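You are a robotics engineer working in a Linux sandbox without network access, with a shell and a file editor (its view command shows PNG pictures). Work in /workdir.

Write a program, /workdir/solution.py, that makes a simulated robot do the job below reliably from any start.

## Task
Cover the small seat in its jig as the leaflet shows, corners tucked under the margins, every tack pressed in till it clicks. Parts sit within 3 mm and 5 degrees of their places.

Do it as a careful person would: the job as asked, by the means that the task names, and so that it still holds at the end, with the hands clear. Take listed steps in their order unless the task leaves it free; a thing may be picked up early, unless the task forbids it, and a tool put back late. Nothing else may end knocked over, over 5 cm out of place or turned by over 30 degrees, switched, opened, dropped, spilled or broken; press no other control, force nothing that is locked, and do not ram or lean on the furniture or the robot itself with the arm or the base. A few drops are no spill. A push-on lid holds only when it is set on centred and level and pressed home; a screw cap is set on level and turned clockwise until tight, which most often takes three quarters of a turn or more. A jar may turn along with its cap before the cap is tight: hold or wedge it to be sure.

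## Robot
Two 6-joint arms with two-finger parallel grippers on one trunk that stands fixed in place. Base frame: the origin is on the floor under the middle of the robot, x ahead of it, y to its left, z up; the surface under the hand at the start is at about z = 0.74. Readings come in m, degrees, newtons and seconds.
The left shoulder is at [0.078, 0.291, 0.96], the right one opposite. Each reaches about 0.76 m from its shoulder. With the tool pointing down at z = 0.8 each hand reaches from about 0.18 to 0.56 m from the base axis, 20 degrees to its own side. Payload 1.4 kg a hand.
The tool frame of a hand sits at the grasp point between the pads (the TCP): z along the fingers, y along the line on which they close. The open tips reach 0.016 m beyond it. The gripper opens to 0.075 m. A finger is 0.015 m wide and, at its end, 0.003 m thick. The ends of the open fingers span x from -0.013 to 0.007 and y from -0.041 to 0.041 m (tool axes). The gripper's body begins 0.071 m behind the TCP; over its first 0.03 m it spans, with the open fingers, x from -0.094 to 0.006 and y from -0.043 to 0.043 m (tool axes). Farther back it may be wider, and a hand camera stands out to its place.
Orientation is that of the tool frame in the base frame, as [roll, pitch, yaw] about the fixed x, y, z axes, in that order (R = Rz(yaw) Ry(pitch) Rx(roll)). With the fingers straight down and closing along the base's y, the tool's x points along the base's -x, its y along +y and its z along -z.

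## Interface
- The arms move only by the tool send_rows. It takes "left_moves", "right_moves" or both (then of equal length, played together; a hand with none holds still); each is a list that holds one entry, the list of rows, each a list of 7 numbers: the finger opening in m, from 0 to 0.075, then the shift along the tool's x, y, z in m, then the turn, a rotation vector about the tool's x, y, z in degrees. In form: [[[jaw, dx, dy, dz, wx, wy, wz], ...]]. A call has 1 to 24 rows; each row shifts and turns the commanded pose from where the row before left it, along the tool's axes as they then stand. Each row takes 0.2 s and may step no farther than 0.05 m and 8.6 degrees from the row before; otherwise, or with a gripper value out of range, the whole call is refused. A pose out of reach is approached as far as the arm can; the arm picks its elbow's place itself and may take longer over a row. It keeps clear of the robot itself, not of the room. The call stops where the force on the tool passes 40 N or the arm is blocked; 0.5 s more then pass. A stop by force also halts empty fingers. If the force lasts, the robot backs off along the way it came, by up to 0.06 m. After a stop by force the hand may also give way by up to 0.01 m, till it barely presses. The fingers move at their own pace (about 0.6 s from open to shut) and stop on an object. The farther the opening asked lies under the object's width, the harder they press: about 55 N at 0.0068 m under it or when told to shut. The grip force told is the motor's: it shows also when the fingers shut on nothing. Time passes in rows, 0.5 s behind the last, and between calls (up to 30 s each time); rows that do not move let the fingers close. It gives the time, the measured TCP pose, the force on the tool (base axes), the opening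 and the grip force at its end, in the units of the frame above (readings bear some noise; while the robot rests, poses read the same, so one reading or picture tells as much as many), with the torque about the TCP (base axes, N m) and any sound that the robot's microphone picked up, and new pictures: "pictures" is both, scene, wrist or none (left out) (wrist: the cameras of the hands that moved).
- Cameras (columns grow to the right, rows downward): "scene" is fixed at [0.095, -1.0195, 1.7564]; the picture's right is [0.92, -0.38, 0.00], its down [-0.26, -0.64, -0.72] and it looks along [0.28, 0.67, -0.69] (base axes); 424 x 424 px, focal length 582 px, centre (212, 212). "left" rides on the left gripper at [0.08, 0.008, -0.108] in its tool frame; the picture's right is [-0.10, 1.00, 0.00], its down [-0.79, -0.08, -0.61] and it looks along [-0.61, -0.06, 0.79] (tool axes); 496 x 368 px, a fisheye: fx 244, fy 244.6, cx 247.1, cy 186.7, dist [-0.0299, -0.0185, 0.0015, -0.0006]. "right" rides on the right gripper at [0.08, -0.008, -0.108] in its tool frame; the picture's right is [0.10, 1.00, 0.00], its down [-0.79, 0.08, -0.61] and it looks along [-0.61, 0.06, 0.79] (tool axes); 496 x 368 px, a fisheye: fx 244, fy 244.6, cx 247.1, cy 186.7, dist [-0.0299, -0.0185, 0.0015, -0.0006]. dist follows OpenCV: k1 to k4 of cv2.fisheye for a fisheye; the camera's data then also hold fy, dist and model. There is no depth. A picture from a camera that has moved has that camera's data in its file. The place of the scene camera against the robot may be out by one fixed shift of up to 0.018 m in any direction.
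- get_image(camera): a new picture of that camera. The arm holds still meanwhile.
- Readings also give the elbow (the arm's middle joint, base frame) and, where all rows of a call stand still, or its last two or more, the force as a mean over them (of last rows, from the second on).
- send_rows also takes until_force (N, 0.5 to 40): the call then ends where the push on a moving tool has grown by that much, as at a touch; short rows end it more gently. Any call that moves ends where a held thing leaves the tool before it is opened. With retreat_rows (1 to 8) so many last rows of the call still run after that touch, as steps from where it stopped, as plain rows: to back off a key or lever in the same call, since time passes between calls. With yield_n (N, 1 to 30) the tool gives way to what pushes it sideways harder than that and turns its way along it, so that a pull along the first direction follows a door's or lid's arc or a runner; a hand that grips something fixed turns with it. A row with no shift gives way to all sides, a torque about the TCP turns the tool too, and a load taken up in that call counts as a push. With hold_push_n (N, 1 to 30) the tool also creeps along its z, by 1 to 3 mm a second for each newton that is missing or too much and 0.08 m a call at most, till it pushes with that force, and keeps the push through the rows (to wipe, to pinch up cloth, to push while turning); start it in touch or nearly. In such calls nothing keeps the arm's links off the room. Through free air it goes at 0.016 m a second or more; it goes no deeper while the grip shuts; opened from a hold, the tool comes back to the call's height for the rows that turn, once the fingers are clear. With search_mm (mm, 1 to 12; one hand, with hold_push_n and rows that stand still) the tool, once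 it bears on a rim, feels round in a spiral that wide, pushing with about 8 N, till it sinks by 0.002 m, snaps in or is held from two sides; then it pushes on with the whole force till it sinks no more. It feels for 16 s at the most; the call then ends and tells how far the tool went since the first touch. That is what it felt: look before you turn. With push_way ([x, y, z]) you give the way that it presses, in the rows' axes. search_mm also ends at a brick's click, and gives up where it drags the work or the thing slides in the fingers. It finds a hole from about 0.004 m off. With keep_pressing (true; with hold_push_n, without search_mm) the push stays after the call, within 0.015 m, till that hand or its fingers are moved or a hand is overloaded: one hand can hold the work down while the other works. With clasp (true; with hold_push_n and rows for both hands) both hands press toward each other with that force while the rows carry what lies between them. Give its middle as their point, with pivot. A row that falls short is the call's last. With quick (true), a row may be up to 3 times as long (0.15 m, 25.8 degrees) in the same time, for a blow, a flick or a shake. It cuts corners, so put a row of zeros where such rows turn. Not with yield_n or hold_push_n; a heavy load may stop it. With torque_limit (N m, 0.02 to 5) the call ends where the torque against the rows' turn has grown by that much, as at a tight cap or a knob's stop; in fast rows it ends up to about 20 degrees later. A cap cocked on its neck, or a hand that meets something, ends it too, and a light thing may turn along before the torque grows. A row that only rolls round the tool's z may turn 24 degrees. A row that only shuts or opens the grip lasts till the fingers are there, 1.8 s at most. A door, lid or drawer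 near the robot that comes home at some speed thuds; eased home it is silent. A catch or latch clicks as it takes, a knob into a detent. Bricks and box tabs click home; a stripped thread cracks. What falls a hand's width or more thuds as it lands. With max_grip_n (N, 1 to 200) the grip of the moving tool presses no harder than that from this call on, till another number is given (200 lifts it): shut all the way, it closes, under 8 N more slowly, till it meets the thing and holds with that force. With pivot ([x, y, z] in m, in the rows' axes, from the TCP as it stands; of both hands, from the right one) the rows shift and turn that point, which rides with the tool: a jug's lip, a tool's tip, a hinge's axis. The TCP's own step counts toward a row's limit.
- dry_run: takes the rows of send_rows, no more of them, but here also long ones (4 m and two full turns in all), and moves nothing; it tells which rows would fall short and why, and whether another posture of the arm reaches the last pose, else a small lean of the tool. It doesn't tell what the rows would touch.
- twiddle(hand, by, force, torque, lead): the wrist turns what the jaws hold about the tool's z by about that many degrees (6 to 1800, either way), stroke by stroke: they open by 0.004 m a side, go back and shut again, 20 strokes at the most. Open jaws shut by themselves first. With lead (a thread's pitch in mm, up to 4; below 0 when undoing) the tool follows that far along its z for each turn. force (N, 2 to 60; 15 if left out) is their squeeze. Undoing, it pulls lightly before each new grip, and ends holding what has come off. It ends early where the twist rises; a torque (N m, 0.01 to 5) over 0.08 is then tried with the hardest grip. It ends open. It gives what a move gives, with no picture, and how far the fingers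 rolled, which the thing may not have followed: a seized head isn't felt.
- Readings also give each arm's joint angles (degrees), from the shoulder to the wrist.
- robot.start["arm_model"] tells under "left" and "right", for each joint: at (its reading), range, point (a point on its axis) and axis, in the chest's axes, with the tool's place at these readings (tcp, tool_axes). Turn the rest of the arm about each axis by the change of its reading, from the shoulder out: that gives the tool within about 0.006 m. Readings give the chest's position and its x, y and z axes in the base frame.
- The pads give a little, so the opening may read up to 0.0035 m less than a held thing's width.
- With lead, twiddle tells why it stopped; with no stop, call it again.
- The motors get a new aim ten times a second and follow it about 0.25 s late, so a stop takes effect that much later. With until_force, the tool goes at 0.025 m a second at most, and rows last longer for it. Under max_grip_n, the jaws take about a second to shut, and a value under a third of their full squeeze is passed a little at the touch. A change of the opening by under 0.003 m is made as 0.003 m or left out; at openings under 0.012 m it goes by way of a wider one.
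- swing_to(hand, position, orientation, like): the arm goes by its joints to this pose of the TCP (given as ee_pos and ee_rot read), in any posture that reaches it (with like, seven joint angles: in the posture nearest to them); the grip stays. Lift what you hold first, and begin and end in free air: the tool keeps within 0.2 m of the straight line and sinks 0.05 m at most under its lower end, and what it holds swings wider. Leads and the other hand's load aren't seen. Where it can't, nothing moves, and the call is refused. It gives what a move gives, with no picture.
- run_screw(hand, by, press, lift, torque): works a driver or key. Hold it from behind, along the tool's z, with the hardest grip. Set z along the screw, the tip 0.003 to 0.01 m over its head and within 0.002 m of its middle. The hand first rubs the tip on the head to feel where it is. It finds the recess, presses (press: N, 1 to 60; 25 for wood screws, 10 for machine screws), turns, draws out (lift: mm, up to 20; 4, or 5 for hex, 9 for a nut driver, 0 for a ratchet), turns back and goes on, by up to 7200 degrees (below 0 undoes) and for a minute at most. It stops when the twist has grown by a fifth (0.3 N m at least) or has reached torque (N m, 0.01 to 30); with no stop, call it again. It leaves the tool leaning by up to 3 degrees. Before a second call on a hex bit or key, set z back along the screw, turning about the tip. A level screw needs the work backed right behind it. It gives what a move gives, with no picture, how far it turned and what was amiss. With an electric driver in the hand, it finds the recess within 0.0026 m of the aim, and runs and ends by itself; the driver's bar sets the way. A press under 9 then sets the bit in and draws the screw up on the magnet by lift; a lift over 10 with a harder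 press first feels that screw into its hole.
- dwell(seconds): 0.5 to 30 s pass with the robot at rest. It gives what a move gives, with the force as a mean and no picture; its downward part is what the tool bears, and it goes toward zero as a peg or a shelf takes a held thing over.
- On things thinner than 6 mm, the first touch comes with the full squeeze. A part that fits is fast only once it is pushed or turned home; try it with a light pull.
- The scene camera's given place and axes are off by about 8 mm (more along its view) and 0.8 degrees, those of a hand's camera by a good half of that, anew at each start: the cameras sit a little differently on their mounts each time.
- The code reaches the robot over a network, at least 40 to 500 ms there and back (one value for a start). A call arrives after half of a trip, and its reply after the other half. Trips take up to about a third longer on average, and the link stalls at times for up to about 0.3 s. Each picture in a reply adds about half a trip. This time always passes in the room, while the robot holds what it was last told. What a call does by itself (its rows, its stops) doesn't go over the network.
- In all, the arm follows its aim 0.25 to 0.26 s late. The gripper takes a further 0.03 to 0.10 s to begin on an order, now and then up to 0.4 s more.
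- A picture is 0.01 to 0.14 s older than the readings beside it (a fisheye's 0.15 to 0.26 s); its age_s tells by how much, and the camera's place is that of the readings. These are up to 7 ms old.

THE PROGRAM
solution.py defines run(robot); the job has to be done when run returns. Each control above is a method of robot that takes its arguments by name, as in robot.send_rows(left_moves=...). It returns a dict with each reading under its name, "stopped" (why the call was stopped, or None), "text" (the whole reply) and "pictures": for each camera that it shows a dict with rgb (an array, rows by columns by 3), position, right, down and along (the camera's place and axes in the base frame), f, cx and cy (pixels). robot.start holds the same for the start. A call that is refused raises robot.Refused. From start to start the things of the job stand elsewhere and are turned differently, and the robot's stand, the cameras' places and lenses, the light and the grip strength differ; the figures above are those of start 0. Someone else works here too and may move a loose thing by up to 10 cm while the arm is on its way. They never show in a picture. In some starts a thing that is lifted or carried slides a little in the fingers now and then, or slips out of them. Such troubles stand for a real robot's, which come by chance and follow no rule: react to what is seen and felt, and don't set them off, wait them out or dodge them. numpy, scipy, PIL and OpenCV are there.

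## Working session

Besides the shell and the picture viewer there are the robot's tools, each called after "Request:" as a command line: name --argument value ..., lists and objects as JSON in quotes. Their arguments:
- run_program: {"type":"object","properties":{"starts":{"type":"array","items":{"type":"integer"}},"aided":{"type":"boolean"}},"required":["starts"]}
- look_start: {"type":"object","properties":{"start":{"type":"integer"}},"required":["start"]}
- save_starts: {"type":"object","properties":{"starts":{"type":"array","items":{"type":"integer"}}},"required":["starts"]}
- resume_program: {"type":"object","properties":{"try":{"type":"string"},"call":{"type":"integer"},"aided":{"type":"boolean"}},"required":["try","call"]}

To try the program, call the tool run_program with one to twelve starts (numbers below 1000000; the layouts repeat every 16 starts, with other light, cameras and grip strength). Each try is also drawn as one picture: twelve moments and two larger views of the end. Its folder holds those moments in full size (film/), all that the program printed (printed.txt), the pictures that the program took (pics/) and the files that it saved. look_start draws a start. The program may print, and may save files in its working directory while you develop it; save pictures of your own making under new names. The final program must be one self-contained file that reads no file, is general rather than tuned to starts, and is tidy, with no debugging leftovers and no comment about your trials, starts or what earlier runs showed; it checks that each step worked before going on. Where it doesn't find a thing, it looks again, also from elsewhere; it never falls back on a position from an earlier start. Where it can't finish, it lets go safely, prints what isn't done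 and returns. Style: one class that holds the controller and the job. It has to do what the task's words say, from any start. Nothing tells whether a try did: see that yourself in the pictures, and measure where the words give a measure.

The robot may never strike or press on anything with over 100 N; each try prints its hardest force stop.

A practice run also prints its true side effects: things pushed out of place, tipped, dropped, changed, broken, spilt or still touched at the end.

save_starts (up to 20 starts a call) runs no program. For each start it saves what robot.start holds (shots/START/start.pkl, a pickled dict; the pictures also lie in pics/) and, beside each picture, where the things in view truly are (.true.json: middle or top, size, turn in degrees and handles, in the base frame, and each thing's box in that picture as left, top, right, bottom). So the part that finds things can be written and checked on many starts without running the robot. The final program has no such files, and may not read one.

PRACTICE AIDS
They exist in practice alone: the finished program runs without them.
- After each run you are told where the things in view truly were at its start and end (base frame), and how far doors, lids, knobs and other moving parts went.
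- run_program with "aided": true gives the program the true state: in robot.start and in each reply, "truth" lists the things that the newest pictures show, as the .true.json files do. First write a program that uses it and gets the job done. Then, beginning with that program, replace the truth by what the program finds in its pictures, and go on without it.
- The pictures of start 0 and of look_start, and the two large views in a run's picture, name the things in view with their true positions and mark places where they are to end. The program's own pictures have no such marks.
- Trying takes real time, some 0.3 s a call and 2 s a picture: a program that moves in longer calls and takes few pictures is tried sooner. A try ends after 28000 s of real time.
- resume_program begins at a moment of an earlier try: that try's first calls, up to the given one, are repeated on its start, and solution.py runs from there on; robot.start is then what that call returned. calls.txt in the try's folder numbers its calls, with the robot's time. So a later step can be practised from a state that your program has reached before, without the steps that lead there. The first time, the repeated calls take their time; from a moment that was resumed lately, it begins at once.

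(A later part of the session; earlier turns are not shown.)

```bash
cd /workdir && sed -n 520,930p core.py
```

```text
        arm = self.arms[view.side]
        x = self.fit[arm.params]
        view.tool_pos, view.tool_rot, jac = self.true_tool(arm, view.reading, slack)
        lever = view.tool_rot @ (arm.camera_pos + x[SHIFT])
        view.pos, view.rot = view.tool_pos + lever, view.tool_rot @ turn(x[TURN]) @ arm.camera_rot
        view.lens = Bag(focal=arm.lens.focal * (1 + x[LENS][0]), centre=arm.lens.centre + x[LENS][1:],
                        dist=arm.lens.dist)
        jac[:3] -= skew(lever) @ jac[3:]
        jac[:3, SHIFT] = jac[3:, TURN] = view.tool_rot
        return jac

    def make_view(self, arm, picture):
        axes = squared(np.array([picture[k] for k in ('right', 'down', 'along')]).T)
        reading = Bag(**{**vars(arm.now), 'rot': axes @ arm.camera_rot.T})
        view = Bag(side=arm.side, reading=reading, rgb=picture['rgb'].astype(np.float32), width=arm.width, marks=[])
        self.place_view(view, self.slack_near(arm, reading.q))
        view.free = self.hand_mask(view)
        return view

    def new_part(self, pose, spread):
        """Add the unknown pose (x, y, z, turns about x, y, z) of a thing to the fit; returns where it is kept."""
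        self.prior, self.fit = np.r_[self.prior, pose], np.r_[self.fit, pose]
        self.covariance = block_diag(self.covariance, np.diag(np.square(spread)))
        self.sureness = block_diag(self.sureness, np.diag(1 / np.square(spread)))
        return slice(len(self.fit) - 6, len(self.fit))

    def loosen(self):
        """Allow for the jig, and the ply in it, having been shoved a little since the last picture."""
        ways = np.zeros((len(self.fit), 5))
        for arm in self.arms.values():
            foot = self.heading.T @ (arm.points[0] - self.origin)
            ways[arm.params][BASE, :3] = np.c_[0.0012 * np.eye(3)[:, :2], 0.002 * np.cross(UP, foot)]
            ways[arm.params][ZERO.start, 2] = 0.002 * arm.axes[0, 2]
        if self.ply.part and self.ply.covered:
            ways[self.ply.part][:2, 3:] = 0.0004 * np.eye(2)
        self.covariance = self.covariance + ways @ ways.T
        self.prior, self.sureness, self.sightings = self.fit.copy(), np.linalg.inv(self.covariance), []

    def set_flap(self, flap, angle, doubt):
        edges = [FLAP_LENGTH * turn(np.radians(angle + k * doubt) * flap.axis) @ UP for k in (-1.4, 1.4)]
        self.boxes[flap.name] = bounds([flap.pivot + side * flap.half * flap.axis + edge
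                                        for side in (1, -1) for edge in edges + [0]], 0.001)
        if len(flap.eyelets):
            flap.part = self.new_part(np.r_[flap.pivot, np.radians(angle) * flap.axis],
                                      np.r_[[0.0002 + 0.00006 * doubt] * 2, 0.0002,
                                            np.radians(doubt) * np.abs(flap.axis) + 1e-4])

    def set_slab(self, slab, pos, rot, spread):
        slab.part = self.new_part(np.r_[pos, rotvec(rot)], spread)
        self.boxes[slab.name] = bounds(self.on_part(slab.part, SLAB_CORNERS), 0)

    def on_part(self, part, points):
        if part is None:
            return np.array(points, float)
        return self.fit[part][:3] + np.asarray(points, float) @ turn(self.fit[part][3:]).T

    def mark_model(self, view, marks):
        """Where marks (part, point) should show, how that depends on the fit, and on the joints' play."""
        arm = self.arms[view.side]
        place = self.place_view(view)
        points = np.array([view.tool_pos + view.tool_rot @ mark[1] if mark[0] == 'hand' else self.on_part(*mark[:2])
                           for mark in marks])
        pixels = project(view, points)
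        slopes = np.stack([project(view, points + step) - pixels for step in 1e-6 * np.eye(3)], -1) / 1e-6
        jac = np.zeros((len(marks), 2, len(self.fit)))
        for row, slope, point, pixel, mark in zip(jac, slopes, points, pixels, marks):
            own = np.hstack([-slope, slope @ skew(point - view.pos)]) @ place
            own[:, LENS] = np.c_[pixel - view.lens.centre, np.eye(2)]
            if mark[0] == 'hand':
                own[:, ZERO] = own[:, BASE.start:LENS.start] = 0
            row[:, arm.params] = own
            if isinstance(mark[0], slice):
                row[:, mark[0]] = np.hstack([slope, -slope @ skew(point - self.fit[mark[0]][:3])])
        jac = jac.reshape(-1, len(self.fit))
        return pixels.ravel(), jac, jac[:, arm.params][:, ZERO] * SLACK

    def weigh(self, view):
        """Turn a picture's marks (part, point, pixel, blur) into their share of the normal equations."""
        pixels, jac, play = self.mark_model(view, view.marks)
        miss = np.concatenate([mark[2] for mark in view.marks]) - pixels
        noise = np.diag(np.repeat([mark[3] for mark in view.marks], 2) ** 2) + play @ play.T
        root = np.linalg.cholesky(noise)
        view.rows = solve_triangular(root, jac, lower=True)
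        view.values = solve_triangular(root, miss + jac @ self.fit, lower=True)
        view.slack = SLACK * (play.T @ np.linalg.solve(noise, miss))

    def refit(self, views):
        for view in views:
            self.weigh(view)
        normal, right = self.sureness.copy(), np.zeros(len(self.fit))
        for view in self.sightings:
            n = view.rows.shape[1]
            normal[:n, :n] += view.rows.T @ view.rows
            right[:n] += view.rows.T @ (view.values - view.rows @ self.prior[:n])
        self.covariance = np.linalg.inv(normal)
        self.fit = self.prior + self.covariance @ right

    def learn(self, view, marks):
        """Refine the fit by the marks seen in a picture, leaving out those that don't agree with the rest."""
        marks = list(marks)
        while marks:
            pixels, jac, play = self.mark_model(view, marks)
            miss = np.concatenate([mark[2] for mark in marks]) - pixels
            doubt = jac @ self.covariance @ jac.T
            noise = np.diag(np.repeat([mark[3] for mark in marks], 2) ** 2 + 1e-3 * np.diag(doubt)) + play @ play.T
            sureness = np.linalg.inv(doubt + 2 * noise)
            odd = np.abs(sureness @ miss / np.sqrt(np.diag(sureness))).reshape(-1, 2).max(1)
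            if odd.max() < 4:
                break
            marks.pop(odd.argmax())
        arm = self.arms[view.side]
        if marks:
            view.marks = marks
            self.sightings.append(view)
            own = [other for other in self.sightings if other.side == view.side]
            for _ in range(3):
                self.refit(own if len(own) < 16 else [view])
            self.weigh(view)
            arm.slack, arm.slack_at = view.slack, view.reading.q
        self.place_view(view, self.slack_near(arm, view.reading.q))
        return len(marks)

    def doubts(self, view, part, points, normal):
        """How far from its place in a plane each point may show; infinite where it is out of sight."""
        pixels, jac, play = self.mark_model(view, [(part, point) for point in points])
        blur = np.sqrt((((jac @ self.covariance) * jac).sum(1) + (play ** 2).sum(1)).reshape(-1, 2).max(1))
        rays = self.on_part(part, points) - view.pos
        grain = (rays ** 2).sum(1) / (np.abs(rays @ normal) + 1e-6) / view.lens.focal[0]
        shows = sample(view.free, pixels.reshape(-1, 2)) * (np.abs(unit(rays) @ normal) > 0.3)
        return np.where(shows, (3 * blur + 1) * grain, np.inf), grain

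    def hole_marks(self, view, holes, part, points):
        """Pair the holes seen in a picture with the drilled holes of a part."""
        places = self.on_part(part, points)
        reach = min(self.doubts(view, part, points, UP)[0].min() + 0.002, 0.022)
        seen = on_level(view, holes, places[:, 2].mean())[:, :2]
        _, pairs, _, _ = match_pattern(places[:, :2], seen, np.arange(-8, 9, 2) if reach > 0.008 else [0], reach, 0.004)
        return [(part, points[i], holes[k], 0.15) for i, k in pairs if len(pairs) >= (1 if reach < 0.008 else 3)]

    def ring_marks(self, view, part, points, axes, radius, stuff):
        """Find the round openings of a part in a picture."""
        axes = axes @ turn(self.fit[part][3:]).T
        marks = []
        for point, reach, grain in zip(points, *self.doubts(view, part, points, np.cross(*axes))):
            if reach < 9 * radius and radius > 2.5 * grain:
                places, scores = ring_map(view, self.on_part(part, point), axes, radius, min(reach, 0.018), stuff)
                middle, share = ring_middle(view, places[scores.argmax()], axes, radius)
                if scores.max() > 0.55 and share > 0.65:
                    marks.append((part, point, project(view, middle), 0.3 / share ** 2))
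        return marks

    def find_marks(self, view):
        holes = wood_holes(view.rgb)
        marks = self.tip_marks(view)
        for rack in (RACK_HOLES[:5], RACK_HOLES[5:]):
            marks += self.hole_marks(view, holes, None, rack)
        if self.ply.part and not self.ply.covered:
            marks += self.hole_marks(view, holes, self.ply.part, PLY_HOLES)
        for slab in (self.foam, self.ply):
            if slab.part:
                marks += self.ring_marks(view, slab.part, FINGER_HOLES, np.eye(3)[:2], FINGER_HOLE_RADIUS, slab.name)
        for flap in self.margins:
            empty = [eyelet for eyelet, hole in zip(flap.eyelets, flap.holes) if self.holes[hole] == 'empty']
            if flap.part and empty:
                facing = np.sign((view.pos - flap.pivot) @ turn(self.fit[flap.part][3:]) @ flap.inward)
                marks += self.ring_marks(view, flap.part, empty + 0.001 * facing * flap.inward,
                                         np.array([flap.axis, UP]), EYELET_RADIUS, 'linen')
        return marks

    def look(self, arm):
        """Take a picture and refine the fit by all that is known in it."""
        view = self.picture(arm)
        self.learn(view, self.find_marks(view))
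        return view

    def tip_marks(self, view):
        """The hand's own fingertips, where they stand against something bright."""
        marks = []
        for side in (1, -1) if view.width > 0.04 else ():
            point = FINGERTIP + [0, side * (view.width / 2 + 0.0013), 0]
            tip, base = project(view, view.tool_pos + np.array([point, point - [0.004, 0, 0.01]]) @ view.tool_rot.T)
            way = unit(base - tip)
            along, across = np.mgrid[-26:26:0.25, -20:20:0.25]
            pixels = tip + along[..., None] * way + across[..., None] * [way[1], -way[0]]
            red = sample(view.rgb[..., 0], pixels)
            bright, dark = np.median(red[:24]), np.percentile(red[-40:], 12)
            _, labels, boxes, _ = cv2.connectedComponentsWithStats((red < (bright + dark) / 2).astype(np.uint8))
            finger = labels == np.bincount(labels[-8:].ravel(), minlength=2)[1:].argmax() + 1
            if bright < 1.9 * dark or not finger.any() or finger[:24].any():
                continue
            end = along[finger].min()
            if 15 < (finger & (along < end + 6)).sum() / 16 < 45:
                marks.append(('hand', point, pixels[finger & (along < end + 2)].mean(0) - way, 0.5))
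        return marks

    def hand_mask(self, view):
        """The pixels that the arm's own hand leaves free."""
        free = np.zeros(view.rgb.shape[:2], np.uint8)
        cv2.circle(free, tuple(int(v) for v in view.lens.centre), 255, 1, -1)
        x, z, thickness = FINGER.T
        for side in (1, -1):
            edges = [np.c_[x, side * (view.width / 2 + y), z] for y in (0 * x - 0.0005, thickness + 0.0005)]
            for k in range(len(FINGER) // 2 - 1):
                slab = np.vstack([edge[[k, k + 1, -k - 1, -k - 2]] for edge in edges])
                pixels = project(view, view.tool_pos + slab @ view.tool_rot.T)
                cv2.fillConvexPoly(free, cv2.convexHull(pixels.round().astype(np.int32)), 0)
            root = view.tool_pos + view.tool_rot @ [0.004, side * (view.width / 2 + 0.018), -0.052]
            cv2.circle(free, tuple(int(v) for v in project(view, root)), 26, 0, -1)
        free[int(view.lens.centre[1]) + 65:, 100:395] = 0
        return cv2.erode(free, np.ones((3, 3)))

    def tint(self, view):
        """Work out, pixel by pixel, what looks like a tack's head and what like its pin."""
        if hasattr(view, 'head'):
            return
        rgb = cv2.GaussianBlur(view.rgb, (0, 0), 0.7)
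        red, green, blue = rgb[::3, ::3].reshape(-1, 3).T
        mat = (green > 1.08 * red) & (green > 1.03 * blue) & (green > 35) & (blue > 0.85 * red)
        arm = self.arms[view.side]
        if mat.sum() > 1500:
            arm.mat = np.median(np.c_[red, green, blue][mat], 0)
        red, green, blue = (rgb * MAT_COLOUR / arm.mat + 3).transpose(2, 0, 1)
        plain = ramp(np.log(red / np.maximum(green, blue)), -0.15, -0.03)
        wood = ramp(np.log(red / blue), 0.36, 0.5) * ramp(red, 35, 55)
        pale = ramp(blue - cv2.morphologyEx(blue, cv2.MORPH_OPEN, np.ones((9, 9))), 12, 50)
        view.head = plain * (1 - wood) * ramp(green, 125, 100)
        view.pin = pale * (1 - wood)
        rows, columns = np.mgrid[:rgb.shape[0]:4, :rgb.shape[1]:4]
        x, y, _ = np.moveaxis(on_level(view, np.stack([columns, rows], -1) + 1.5, TABLE), -1, 0)
        inside = np.clip(np.minimum(x - TABLE_EDGE, y - TABLE_END), -1, 1).astype(np.float32)
        view.on_table = cv2.resize(inside, rgb.shape[1::-1]) > 0.002

    def patch(self, view, point):
        """The surroundings of a point as the camera faces them, weighted for tack_match."""
        self.tint(view)
        ray = unit(point - view.pos)
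        across = unit(np.cross(ray, view.rot[:, 1]))
        patch = Bag(eye=view.pos, ray=ray, distance=np.linalg.norm(point - view.pos),
                    plane=np.array([across, np.cross(ray, across)]))
        grid = np.mgrid[-0.024:0.0241:0.001, -0.024:0.0241:0.001].reshape(2, -1).T
        patch.grid = grid[np.linalg.norm(grid, axis=1) < 0.024]
        pixels = project(view, point + patch.grid @ patch.plane)
        head, pin, free, on_table = (sample(layer.astype(np.float32), pixels)
                                     for layer in (view.head, view.pin, view.free, view.on_table))
        patch.head = free * np.minimum(2 * head - 1, on_table) / 180
        patch.pin = free * (2 * pin + 0.9 * head - 0.7) / 120
        patch.seen = free[np.linalg.norm(patch.grid, axis=1) < 0.01].mean()
        return patch

    def spot_tacks(self, view):
        """The pixels at the middles of blobs that may be the heads of tacks."""
        self.tint(view)
        blobs = ((view.head > 0.5) & view.on_table & (view.free > 0)).astype(np.uint8)
        blobs = cv2.morphologyEx(blobs, cv2.MORPH_OPEN, cv2.getStructuringElement(cv2.MORPH_ELLIPSE, (4, 4)))
        _, _, boxes, middles = cv2.connectedComponentsWithStats(blobs)
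        found = []
        for box, middle in zip(boxes[1:], middles[1:]):
            place = on_level(view, middle - 0.5, 0.004)
            size = np.linalg.norm(place - view.pos) / view.lens.focal[0]
            if size < 0.0014 and 3e-5 < box[4] * size ** 2 < 5e-4 and max(box[2:4]) * size < 0.035:
                found.append(middle - 0.5)
        return found

    def ground_under(self, point):
        """The height of what a tack would rest on at a place."""
        boxes = np.array(self.fixtures + [self.boxes['seat']])
        over = (boxes[:, 0:4:2] < point[:2]).all(1) & (boxes[:, 1:4:2] > point[:2]).all(1)
        return boxes[over, 5].max(initial=TABLE)

    def fit_tack(self, view, pixel, like=None):
        """The tack at a pixel that best explains a picture: lying, upside down or standing in a rack."""
        best = Bag(score=0.)
        for ground in (0., TABLE, RACK_HOLES[0, 2], RIM) if like is None else (like.ground,):
            start = on_level(view, pixel, ground + 0.006)
            if like is None and ground not in [self.ground_under(start + np.r_[0.007 * way, 0]) for way in CIRCLE[::4]]:
                continue
            patch = self.patch(view, start)
            if patch.seen < 0.3:
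                continue

            def place(poses):
                rise = np.radians(poses[:, 3])
                height = ground + HEAD_RADIUS * np.abs(np.cos(rise)) + HEAD_HALF * np.abs(np.sin(rise))
                heads = start + np.c_[poses[:, :2], 0 * rise] + np.outer((height - start[2]) / patch.ray[2], patch.ray)
                return heads, tack_axis(poses[:, 2], poses[:, 3])

            kinds = [[(0, 0, yaw, 0) for yaw in range(0, 360, 15)], [(0, 0, 0, 90)]]
            if like is not None:
                kinds = [[(0, 0, bearing(like.axis), np.degrees(np.arcsin(like.axis[2])).round())]]
            elif np.linalg.norm(RACK_HOLES[:, :2] - start[:2], axis=1).min() < 0.006 and ground == RACK_HOLES[0, 2]:
                kinds = [[(0, 0, 0, -90)]]
            for poses in kinds:
                poses = np.array(poses, float)
                pose = poses[tack_match(patch, *place(poses)).argmax()]
                steps = np.diag([0.002, 0.002, 10, 10])[:2 if abs(pose[3]) > 80 else 3]
                for _ in range(16):
                    poses = pose + np.vstack([0 * pose, steps, -steps])
                    if len(steps) > 2 and like is None:
                        poses[:, 3] = self.pin_rise(*place(poses), ground)
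                    scores = tack_match(patch, *place(poses))
                    pose, steps = poses[scores.argmax()], steps * (0.5 if scores.argmax() == 0 else 1)
                    if steps[0, 0] < 0.0001:
                        break
                head, axis = (values[0] for values in place(pose[None]))
                tack = Bag(head=head, axis=axis, ground=ground, score=scores.max() + 0.1 * (pose[3] < -80), tries=0)
                if axis[2] > -0.9 and like is None:
                    tack.score -= 100 * self.misfit(tack)
                if tack.score > best.score:
                    best = tack
        return best

    def pin_rise(self, heads, axes, ground):
        """By how many degrees the pins of lying tacks have to slope up to clear the mat's edge."""
        level = unit(axes * [1, 1, 0])
        along = np.arange(0.006, PIN_END, 0.001)
        points = heads[:, None] + along[:, None] * level[:, None]
        over = (points[..., 0] > MAT_FRONT) & (np.abs(points[..., 1]) < MAT_SIDE)
        return np.degrees((over * np.arctan2(PIN_RADIUS - ground - HEAD_RADIUS, along)).max(1)).clip(0, 40) * (ground < 0)

    def misfit(self, tack):
        """How far a tack's head would be sunk into something, or would hang in the air."""
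        across = unit(np.cross(tack.axis, [0.001, 0, 1]))
        rim = tack.head + HEAD_RADIUS * CIRCLE @ np.array([across, np.cross(tack.axis, across)])
        rim = np.vstack([rim + side * HEAD_HALF * tack.axis for side in (1, -1)])
        gap = box_gaps(rim, np.array(self.fixtures + [self.boxes['seat']])).min()
        return max(abs(gap) - 0.0015, 0)

    # ---------------------------------------------------------------- keeping clear

    def obstacles(self):
        front, top = self.heading.T[0] @ ([0.175, 0, 0] - self.origin), 0.852 - self.origin[2]
        return np.array(self.fixtures + list(self.boxes.values()) + [(-1, front, -1, 1, top - 0.055, top)])

    def clearance(self, pos, rot, jaw, ground=None):
        """The least gap between the hand at a pose and anything else; a ground that it is meant to graze counts less."""
        balls, boxes = HAND if jaw is None else hand_balls(jaw), self.obstacles()
        points = pos + balls[:, :3] @ rot.T
        if ground is not None:
            boxes[np.abs(boxes[:, 5] - ground) < 0.0025, 5] -= 0.003
        gaps = box_gaps(points, boxes).min(1)
        for tack in self.tacks:
            if pos[2] < 0.1 and np.linalg.norm(tack.head - pos) < 0.2:
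                gaps = np.minimum(gaps, tack_gaps(points, tack))
        return (gaps - balls[:, 3]).min()

    def reaches(self, arm, pos, rot, rise=0.025):
        """Whether the arm gets to a pose and to one above it with some joint travel to spare."""
        for lift in {0, rise}:
            goal = self.posture(arm, pos + lift * UP, rot) if self.stretch(arm, pos + lift * UP, rot) < 0.52 else None
            if goal is None or min((goal.q - arm.low).min(), (arm.high - goal.q).min()) < 0.03:
                return False
        return True

    def stretch(self, arm, pos, rot):
        """How far the wrist would be from the shoulder at a pose."""
        wrist = self.origin + self.heading @ (pos - rot @ [0.044, 0, 0.1665]) - arm.points[0]
        out, fingers = unit(wrist * [1, 1, 0]), self.heading @ rot[:, 2]
        return np.linalg.norm(wrist - 0.074 * unit(out * (fingers @ out) + UP * fingers[2]) - 0.02 * out - 0.041 * UP)

    def above(self, arm, pos, rot, rise):
        """A place over a pose, drawn back as far as the arm needs, or None."""
        places = (pos + [-back, 0, rise] for back in (0, 0.004, 0.01, 0.02, 0.04))
        return next((place for place in places if self.reaches(arm, place, rot, 0)), None)

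    def nearest_arms(self, point):
        return sorted(self.arms.values(), key=lambda arm: np.linalg.norm(self.origin + self.heading @ point - arm.points[0]))

    def radial(self, arm, point):
        """The bearing of a point from the arm's foot."""
        return bearing(point - self.heading.T @ (arm.points[0] - self.origin))

    def vantage(self, arm, point, distance, side):
        """A free pose from which the hand's camera looks down on a point, or None."""
        for pitch, farther in ((-5, 0), (-5, 0.03), (10, 0.02), (10, 0.06), (25, 0.06), (25, 0.1), (35, 0.13)):
            for turned in (0, 30, -30, 60, -60, 90, -90):
                rot = attitude(self.radial(arm, point) + side + turned, pitch)
                pos = point - rot @ (arm.camera_pos + (distance + farther) * np.array([-0.33, 0, 0.944]))
                if self.clearance(pos, rot, 0.06) > 0.012 and self.reaches(arm, pos, rot, 0):
                    return pos, rot
        return None

    # ---------------------------------------------------------------- moving

    def send(self, arm, rows, rest=0, **options):
        """Play rows and then so many still ones, 24 to a call."""
        rows = rows + [[float(arm.jaw)] + [0.] * 6] * rest
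        for i in range(0, len(rows), 24):
            self.take(self.robot.send_rows(**{arm.side + '_moves': [rows[i:i + 24]]}, **options))
            if self.reply['stopped']:
                arm.aim = arm.now.pos, arm.now.rot
                break
        return self.reply

    def rows_to(self, arm, pos, rot, step):
        """Rows that take the arm's aim straight to a pose as the readings give it."""
        here, axes = arm.aim
        twist = rotvec(axes.T @ rot)
        count = int(max(np.linalg.norm(pos - here) / step, np.degrees(np.linalg.norm(twist)) / 8.4)) + 1
        rows = []
        for _ in range(count):
            rows.append([float(v) for v in (arm.jaw, *(axes.T @ (pos - here) / count), *np.degrees(twist / count))])
            axes = axes @ turn(twist / count)
        arm.aim = pos, rot
        return rows

    def move(self, arm, *poses, step=0.03, **options):
        """Go through poses of the jig's frame in straight lines."""
        goals = [self.goal(arm, pos, rot) for pos, rot in poses]
        return self.send(arm, [row for goal in goals for row in self.rows_to(arm, goal.pos, goal.rot, step)], **options)

    def nudge(self, arm, shift, spin=(0, 0, 0), step=0.01, **options):
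```

```bash
cd /workdir && sed -n 930,1330p core.py
```

```text
    def nudge(self, arm, shift, spin=(0, 0, 0), step=0.01, **options):
        """Shift and turn the aim by so much in the jig's frame."""
        pos, rot = arm.aim
        return self.send(arm, self.rows_to(arm, pos + self.heading @ shift, turn(self.heading @ spin) @ rot, step),
                         **options)

    def lag(self, arm):
        """How far the tool is from its aim, in the jig's axes."""
        return self.heading.T @ (arm.now.pos - arm.aim[0])

    def resync(self, arm):
        """In free air the tool follows its aim; where it is far off, the robot has cut the aim short."""
        off = np.linalg.norm(self.lag(arm)) > 0.012 or np.linalg.norm(rotvec(arm.aim[1].T @ arm.now.rot)) > 0.05
        if off:
            arm.aim = arm.now.pos, arm.now.rot
        return off

    def ease(self, arm, shift, spin, rows=2, swirl=0., **options):
        """Shift and turn the aim with a dying quiver, which keeps the joints from sticking; maybe circling on the way."""
        pos, rot = arm.aim
        quivering = []
        for k in range(1, rows + 8):
            share, size = min(k / rows, 1), min((rows + 7 - k) / 8, 1)
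            circle = swirl * np.array([np.cos(k * 1.3), np.sin(k * 1.3), 0]) * (k < rows)
            quivering += self.rows_to(arm, pos + share * shift + circle,
                                      turn(share * spin) @ rot @ turn((-1) ** k * size * QUIVER), 0.045)
        return self.send(arm, quivering, **options)

    def steer(self, arm, pos, rot, gain=1., **options):
        """Ease the aim on by as much as the tool is off a pose, which makes up for a load's sag."""
        goal = self.goal(arm, pos, rot)
        return self.ease(arm, gain * (goal.pos - arm.now.pos), gain * rotvec(goal.rot @ arm.now.rot.T), **options)

    def close_in(self, arm, pos, rot, within=0.0008, rows=2):
        """Steer till the tool is at a pose; the height matters least."""
        for attempt in range(4):
            if self.reply['stopped'] or np.linalg.norm((pos - self.tool(arm)[0]) * [1, 1, 0.3]) < within:
                break
            self.steer(arm, pos, rot, gain=0.7 if attempt else 1, rows=2 if attempt else rows)

    def settle(self, arm, pos, rot, within=0.0007, rows=2):
        """Go to a near pose in free air and take out what the soft joints leave over."""
        goal = self.goal(arm, pos, rot)
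        self.ease(arm, goal.pos - arm.aim[0], rotvec(goal.rot @ arm.aim[1].T), rows)
        self.close_in(arm, pos, rot, within)
        if np.linalg.norm((pos - self.tool(arm)[0]) * [1, 1, 0.5]) > 0.004:
            raise Trouble(f'the {arm.side} hand doesn\'t get to its place')

    def raised(self, arm, pos, rot, level):
        """Joint angles for a pose lifted to a level, drawn in if it is out of reach there."""
        inward = unit((self.heading.T @ (arm.points[0] - self.origin) - pos) * [1, 1, 0])
        for back in (0, 0.02, 0.05, -0.03, -0.06):
            goal = self.posture(arm, np.r_[pos[:2], max(pos[2], level)] + back * inward, rot)
            if goal is not None:
                return goal.q
        return None

    def route(self, arm, pos, rot, goal):
        """Joint angles from here to a goal, by way of the lowest level at which the hand stays clear."""
        here, axes = self.tool(arm)
        offset = self.heading @ here + self.origin - arm.now.pos, self.heading @ pos + self.origin - goal.pos
        twist = (rotvec(self.heading @ axes @ arm.now.rot.T), rotvec(self.heading @ rot @ goal.rot.T))
        best = (-np.inf, None)
        for level in (-1, 0.06, 0.09, 0.125, 0.16, 0.21):
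            stops = [arm.now.q, goal.q]
            if level > 0:
                if level < min(here[2], pos[2]):
                    continue
                stops[1:1] = [self.raised(arm, p, r, level) for p, r in ((here, axes), (pos, rot)) if p[2] < level]
                if any(q is None for q in stops):
                    continue
            legs = [np.linspace(a, b, int(np.abs((b - a) * [2, 2, 1.5, 1, 1, 1]).max() / 0.13) + 2)[1:]
                    for a, b in zip(stops, stops[1:])]
            way = np.vstack([arm.now.q] + legs)
            gaps, places = [], []
            for share, q in zip(np.linspace(0, 1, len(way)), way):
                p, r = forward(arm, q)[:2]
                p = self.heading.T @ (p + (1 - share) * offset[0] + share * offset[1] - self.origin)
                r = self.heading.T @ turn((1 - share) * twist[0] + share * twist[1]) @ r
                gaps.append(self.clearance(p, r, max(arm.jaw, arm.width)))
                places.append(p)
            gone = np.r_[0, np.cumsum(np.linalg.norm(np.diff(places, axis=0), axis=1))]
            wanted = np.minimum(0.7 * gaps[0] + 0.2 * gone, 0.7 * gaps[-1] + 0.2 * (gone[-1] - gone))
            spare = (gaps - np.minimum(wanted, 0.025 + 0.01 * (arm.held is not None)))[1:-1].min(initial=1)
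            if spare > best[0] and min(gaps[1:]) > min(0, gaps[0]):
                best = (spare, legs)
                if spare > -0.001:
                    break
        if best[1] is None:
            raise Trouble(f'the {arm.side} hand has no clear way')
        return best[1]

    def travel(self, arm, pos, rot, jaw=None):
        """Go to a pose in free air, by the joints and over whatever is in the way."""
        self.resync(arm)
        goal = self.goal(arm, pos, rot)
        arm.jaw = arm.jaw if jaw is None else jaw
        rows = []
        for leg in self.route(arm, pos, rot, goal):
            for q in leg:
                rows += self.rows_to(arm, *forward(arm, q)[:2], 0.048)
            rows.append([float(arm.jaw)] + [0.] * 6)
        self.send(arm, rows, rest=1)
        if self.resync(arm) or self.reply['stopped']:
            raise Trouble(f'the {arm.side} arm was stopped on its way')
        return self.reply

    def grip(self, arm, jaw, force=None, **options):
        arm.jaw = jaw
        if force is not None:
            options['max_grip_n'] = force
        self.send(arm, [], rest=1 if force is None else 4, **options)
        return arm.width

    def picture(self, arm):
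        """A picture from the hand's camera, taken once the arm is at rest."""
        for _ in range(3):
            before = arm.now.q
            self.send(arm, [], rest=1, pictures='wrist')
            if np.abs(arm.now.q - before).max() < np.radians(0.25):
                break
        return self.make_view(arm, self.reply['pictures'][arm.side])

    # ---------------------------------------------------------------- finding the jig

    def park(self, arm):
        side = 1 if arm.side == 'left' else -1
        self.travel(arm, self.heading.T @ ([0.24, side * 0.5, 1.0] - self.origin), self.heading.T @ attitude(side * 45))

    def use(self, arm):
        """One arm works at a time; the other waits at its side."""
        if self.active is not None and self.active is not arm:
            self.park(self.active)
        self.active = arm

    def find_rack(self, arm):
        """Look for the arm's own rack; returns the picture, the marks of its holes and its middle in the base frame."""
        side, holes = (1, RACK_HOLES[:5]) if arm.side == 'left' else (-1, RACK_HOLES[5:])
        for x, y, z in ((0.38, 0.3, 0.97), (0.38, 0.2, 0.97), (0.38, 0.42, 0.97), (0.3, 0.3, 0.95), (0.44, 0.3, 0.94)):
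            self.travel(arm, np.array([x, side * y, z]) - self.origin, attitude(), jaw=0.075)
            view = self.picture(arm)
            pixels = wood_holes(view.rgb)
            seen = on_level(view, pixels, holes[0, 2])
            for inner in (holes, holes[[0, 1, 2, 4]], holes[[0, 1, 3, 4]], holes[[0, 2, 3, 4]]):
                _, pairs, _, _ = match_pattern(inner[:, :2], seen[:, :2], np.arange(-30, 31, 2), 0.35, 0.006)
                if len(pairs) == len(inner):
                    middle = np.mean([seen[k] - inner[i] + holes[2] for i, k in pairs], 0)
                    return view, [(None, inner[i], pixels[k], 0.15) for i, k in pairs], middle + self.origin
        raise Trouble(f'the {arm.side} rack of the jig is nowhere to be seen')

    def find_jig(self):
        """Set the jig's frame by its two racks."""
        left, right = self.arms.values()
        first, second = (left, right) if left.now.pos[1] > -right.now.pos[1] else (right, left)
        self.park(second)
        found = {}
        for arm in (first, second):
            found[arm.side] = self.find_rack(arm)
            self.park(arm)
        self.heading = about_z(bearing(found['left'][2] - found['right'][2]) - 90)
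        self.origin = (found['left'][2] + found['right'][2]) / 2 - self.heading @ RACK_HOLES.mean(0)
        self.boxes, self.fixtures = {'seat': (-0.112, 0.112, -0.137, 0.137, -1, 0.046)}, FIXTURES + BATTENS
        for view, marks, _ in found.values():
            self.learn(view, marks)
        for flap in self.corners + self.margins:
            self.set_flap(flap, -35, 2)
        for slab in (self.foam, self.ply):
            self.boxes[slab.name] = bounds(slab.home + SLAB_CORNERS, 0)

    def survey(self):
        """Show each hand's camera the jig from many sides, which tells the arm's errors."""
        for slab, side, arm in ((self.ply, -1, self.arms['right']), (self.foam, 1, self.arms['left'])):
            self.use(arm)
            for x, y, z, yaw, pitch in SURVEY:
                try:
                    self.travel(arm, np.array([x, side * y, z]), attitude(side * yaw, pitch), jaw=0.075)
                except Trouble:
                    continue
                view = self.picture(arm)
                if slab.part is None:
                    self.spot_slab(view, slab, slab.home)
                self.learn(view, self.find_marks(view))
        feet = [self.heading.T @ (arm.points[0] - self.origin) + self.fit[arm.params][BASE] for arm in self.arms.values()]
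        self.heading = about_z(90 - bearing(feet[0] - feet[1]))
        self.origin = np.mean([arm.points[0] for arm in self.arms.values()], 0) - self.heading @ np.mean(feet, 0)
        for _ in range(4):
            self.refit(self.sightings)

    # ---------------------------------------------------------------- the foam and the ply

    def spot_slab(self, view, slab, around):
        """Seek a slab's two finger holes in a picture and give the slab a fresh pose by them."""
        best = Bag(score=1.1, ends=None)
        for z in {slab.home[2], slab.seated, slab.seated + 0.025, slab.seated + 0.05}:
            places, scores = ring_map(view, np.r_[around[:2], z], np.eye(3)[:2], FINGER_HOLE_RADIUS, 0.15, slab.name)
            first = places[scores.argmax()]
            scores = scores * (np.abs(np.linalg.norm(places - first, axis=1) - 0.058) < 0.007)
            rough = np.array([first, places[scores.argmax()]])
            for lean in LEANS if scores.max() > 0.5 else ():
                tilt = turn(np.radians(lean))
                rays, middle = rough - view.pos, rough.mean(0) - view.pos
                ends, shares = zip(*(ring_middle(view, view.pos + ray * (middle @ tilt[:, 2]) / (ray @ tilt[:, 2]),
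                                                 tilt.T[:2], FINGER_HOLE_RADIUS) for ray in rays))
                scale = 0.058 / (np.linalg.norm(ends[0] - ends[1]) + 1e-6)
                score = scores.max() + np.mean(shares) - abs(scale - 1) - 0.01 * np.linalg.norm(lean)
                if score > best.score:
                    best = Bag(score=score, ends=view.pos + scale * (ends - view.pos), tilt=tilt)
        if best.ends is None:
            return False
        middle, rot = best.ends.mean(0), about_z(bearing(best.ends[0] - best.ends[1]) % 180 - 90)
        on_battens = on_level(view, project(view, middle), slab.home[2])
        if np.linalg.norm(on_battens - slab.home) < 0.03 and abs(middle[2] - slab.home[2]) < 0.04:
            self.set_slab(slab, on_battens, rot, [0.015, 0.015, 0.0003, 0.002, 0.002, 0.06])
        else:
            self.set_slab(slab, middle, best.tilt @ rot, [0.02, 0.02, 0.02, 0.03, 0.03, 0.06])
        return True

    def find_slab(self, slab, around):
        """Look for a slab where it should be, and then all along its way to the seat."""
        slab.part = None
        for place in [around, around + [-0.07, 0, 0]] + [slab.home * [0, share, 1] for share in (0, 0.5, 1, 1.3, -0.4)]:
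            for arm in self.nearest_arms(place):
                pose = self.slab_vantage(arm, place)
                if pose is not None:
                    self.use(arm)
                    self.travel(arm, *pose, jaw=0.075)
                    view = self.picture(arm)
                    found = self.spot_slab(view, slab, place)
                    self.learn(view, self.find_marks(view))
                    if found:
                        return
                    break
        raise Trouble(f'the {slab.name} is nowhere to be seen')

    def look_at(self, place):
        """Look down on a place from well above, with the working arm if it can; None if neither gets there."""
        for arm in [self.active] + self.nearest_arms(place):
            pose = self.slab_vantage(arm, place)
            if pose is not None:
                self.use(arm)
                self.travel(arm, *pose, jaw=0.075)
                return self.look(arm)
        return None

    def slab_vantage(self, arm, place):
        for pitch, distance in ((5, 0.2), (15, 0.2), (25, 0.22), (35, 0.24)):
            rot = attitude(self.radial(arm, place), pitch)
            pos = place - rot @ (arm.camera_pos + distance * np.array([-0.3, 0, 0.954]))
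            if self.clearance(pos, rot, 0.075) > 0.02 and self.stretch(arm, pos, rot) < 0.5 and self.reaches(arm, pos, rot, 0):
                return pos, rot
        return None

    def slab_pose(self, arm, slab, held, place, least=0., steepest=20):
        """The tool's pose that has a held slab's lowest edge at a place's height, as level as the reach allows."""
        for tilt in np.radians(np.arange(0, steepest + 1, 2)):
            axes = turn([0, -tilt, 0])
            rot = axes @ held.rot.T
            pos = place + max(slab.half[0] * np.sin(tilt), least) * UP + slab.thickness * axes[:, 2] - rot @ held.pos
            if self.stretch(arm, pos, rot) < 0.508:
                return pos, rot
        return None, None

    def plan_carry(self, slab, place, drop):
        """The arm, the slab's pose in its tool's axes and how far the slab is to drop at a place; or None."""
        middle, axes = self.fit[slab.part][:3], turn(self.fit[slab.part][3:])
        ways = [(abs(pitch - 25) / 6 + abs(roll) / 5 + tilt / 3 + more / 0.008 + (arm is not self.active) / 2,
                 arm.side, pitch, roll, tilt, drop + more)
                for arm in self.arms.values() for pitch in (0, 10, 18, 25, 28, 31, 33)
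                for roll in range(-6, 7, 3) for tilt in (0, 4, 8, 10) for more in (0, 0.008)]
        for _, side, pitch, roll, tilt, fall in sorted(ways):
            arm, (offset, rot) = self.arms[side], slab_hold(pitch, roll, slab.depth)
            held = Bag(pos=-rot.T @ offset, rot=rot.T)
            poses = [(middle + axes @ offset, axes @ rot), self.slab_pose(arm, slab, held, place, fall, tilt),
                     self.slab_pose(arm, slab, held, np.r_[place[:2], CARRY], 0, tilt + 8)]
            if all(pos is not None and self.reaches(arm, pos, rot, 0) and self.clearance(pos, rot, None) > 0.002
                   for pos, rot in poses):
                return arm, held, fall
        return None

    def take_slab(self, arm, slab, held):
        """Put the fingertips into a slab's two holes and pinch the web between them."""
        def grasp(rise):
            rot = turn(self.fit[slab.part][3:]) @ held.rot.T
            return self.above(arm, self.fit[slab.part][:3] - rot @ held.pos, rot, rise), rot

        self.travel(arm, *grasp(0.055), jaw=0.075)
        if sum(mark[0] == slab.part for mark in self.look(arm).marks) < 2:
            raise Trouble(f'the {slab.name} isn\'t where it was')
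        arm.jaw = 0.054
        self.settle(arm, *grasp(slab.depth + 0.007), within=0.001, rows=4)
        self.steer(arm, *grasp(0), rows=4)
        if self.tool(arm)[0][2] > grasp(0)[0][2] + 0.005:
            raise Trouble(f'the fingers don\'t go into the {slab.name}\'s holes')
        if not 0.018 < self.grip(arm, 0, slab.squeeze) < 0.05:
            raise Trouble(f'the fingers don\'t get hold of the {slab.name}')

    def check_hold(self, arm, name, least):
        if arm.width < least or self.reply['stopped']:
            raise Trouble(f'the {name} has left the fingers')

    def see_held_slab(self, arm, slab, held):
        """Measure how a slab hangs in the fingers."""
        self.check_hold(arm, slab.name, 0.015)
        view = self.picture(arm)
        pos, rot = view.tool_pos, view.tool_rot
        fit = outline_fit(view, slab, pos + rot @ held.pos, rot @ held.rot)
        self.note(arm, 'held', fit)
        if fit is not None:
            shift, spin = rot.T @ (fit[0] - pos) - held.pos, rotvec(rot.T @ fit[1] @ held.rot.T)
            trust = 1 if np.linalg.norm(shift) > 0.003 else 0.6
            held.pos, held.rot = held.pos + trust * shift, turn(trust * spin) @ held.rot

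    def carry_slab(self, slab):
        """Take a slab by its finger holes and let it down in the seat, or first where the other arm can get at it."""
        for place, drop in ((slab.floor * UP, slab.drop), (slab.halfway, 0.002)):
            plan = self.plan_carry(slab, place, drop)
            if plan is not None:
                break
        else:
            raise Trouble(f'neither arm can carry the {slab.name} from where it lies')
        arm, held, drop = plan
        self.use(arm)
        self.note(arm, 'plan', arm.side, np.degrees(np.arcsin(held.rot[2, :2])), drop, place)
        self.take_slab(arm, slab, held)
        rise = max(CARRY + slab.thickness - self.fit[slab.part][2], 0.02)
        slab.part = None
        self.boxes.pop(slab.name)
        pos, rot = self.tool(arm)
        self.move(arm, *((self.above(arm, pos, rot, up), rot) for up in (0.02, rise)), step=0.015)
        self.see_held_slab(arm, slab, held)

        def over(height, least=0.):
            return self.slab_pose(arm, slab, held, np.r_[place[:2], height], least)

        across = over(CARRY - self.lag(arm)[2] - 0.004)
        if across[0] is None:
            self.move(arm, (pos + 0.005 * UP, rot), step=0.015)
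            raise Trouble(f'the {slab.name} hangs askew')
        self.move(arm, across, step=0.025)
        self.see_held_slab(arm, slab, held)
        self.steer(arm, *over(CARRY - 0.012))
        self.see_held_slab(arm, slab, held)
        self.close_in(arm, *over(RIM + 0.008), rows=6)
        self.check_hold(arm, slab.name, 0.015)
        self.note(arm, 'entry', over(RIM + 0.008)[0])
        self.steer(arm, *over(place[2] - 0.001, drop), rows=12, swirl=0.0008)
        if not drop and not self.reply['stopped']:
            self.ease(arm, self.goal(arm, *over(place[2] - 0.001)).pos - arm.aim[0], np.zeros(3), rows=12, swirl=0.002)
        self.note(arm, 'down')

    def let_go(self, arm, jaw, rise=0.04):
        """Open the fingers and draw the hand up."""
        self.grip(arm, jaw)
        self.resync(arm)
        pos, rot = self.tool(arm)
        if pos[2] < 0.12:
            self.move(arm, (self.above(arm, pos, rot, rise), rot), step=0.012)

    def seat_slab(self, slab):
        around = slab.home
        for _ in range(8):
            if slab.part is None:
                self.find_slab(slab, around)
            pose = self.fit[slab.part]
            self.note(self.active, 'found', pose)
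            if np.abs(pose[:2]).max() < 0.0028 and np.abs(pose[3:]).max() < 0.04 and pose[2] < slab.seated + 0.004:
                self.boxes.pop(slab.name)
                return
            around = pose[:3].copy()
            try:
                self.carry_slab(slab)
            except Trouble as trouble:
                print(f'{trouble}; looking again')
            if slab.part is None:
                around = np.r_[self.tool(self.active)[0][:2], slab.seated]
                for flap in self.corners + self.margins:
                    self.set_flap(flap, -47, 9)
            slab.part = None
            self.let_go(self.active, 0.053)
        raise Trouble(f'the {slab.name} doesn\'t sit in the middle of the seat')

    # ---------------------------------------------------------------- the corners and the margins

    def plan_fold(self, flap):
        """The arm, the tool's axes and the way along which the shut fingers sweep a flap in and lay it flat."""
        ways = []
        for arm in self.arms.values():
            radial = self.radial(arm, flap.pivot)
            for turned, pitch, roll in product(range(-120, 121, 15), (-25, -12, 0, 12, 24, 34, 42, 48, 53), (0, 15, -15)):
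                rot = attitude(radial + turned, pitch, roll)
                points = SHUT_FINGERS @ rot.T
                height, ahead = points[:, 2] - points[:, 2].min(), points @ flap.inward
                edge, higher = (np.where(height < limit, ahead, -1).argmax() for limit in (0.009, 0.025))
                overhang = np.degrees(np.arctan((ahead[higher] - ahead[edge]) / 0.016))
                cost = max(overhang, 8) / 12 + abs(turned) / 90 + abs(roll) / 30 + abs(pitch - 12) / 60 + (arm is not self.active) / 2
                ways.append((cost, arm, rot, points[edge], points[height.argmin()], overhang))
        for _, arm, rot, edge, tip, overhang in sorted(ways, key=lambda way: way[0]):
            reach = 0.0315 - 0.002 * (overhang > 30) - 0.001 * min(flap.tries, 2)
            sweep = [(0.047, -60)] + [(reach, angle) for angle in range(-60, 16, 15)]
            for along in (0,) if not len(flap.eyelets) else (0.03, -0.03, flap.half - 0.017, 0.017 - flap.half):
                hinge = flap.pivot + along * flap.axis
```

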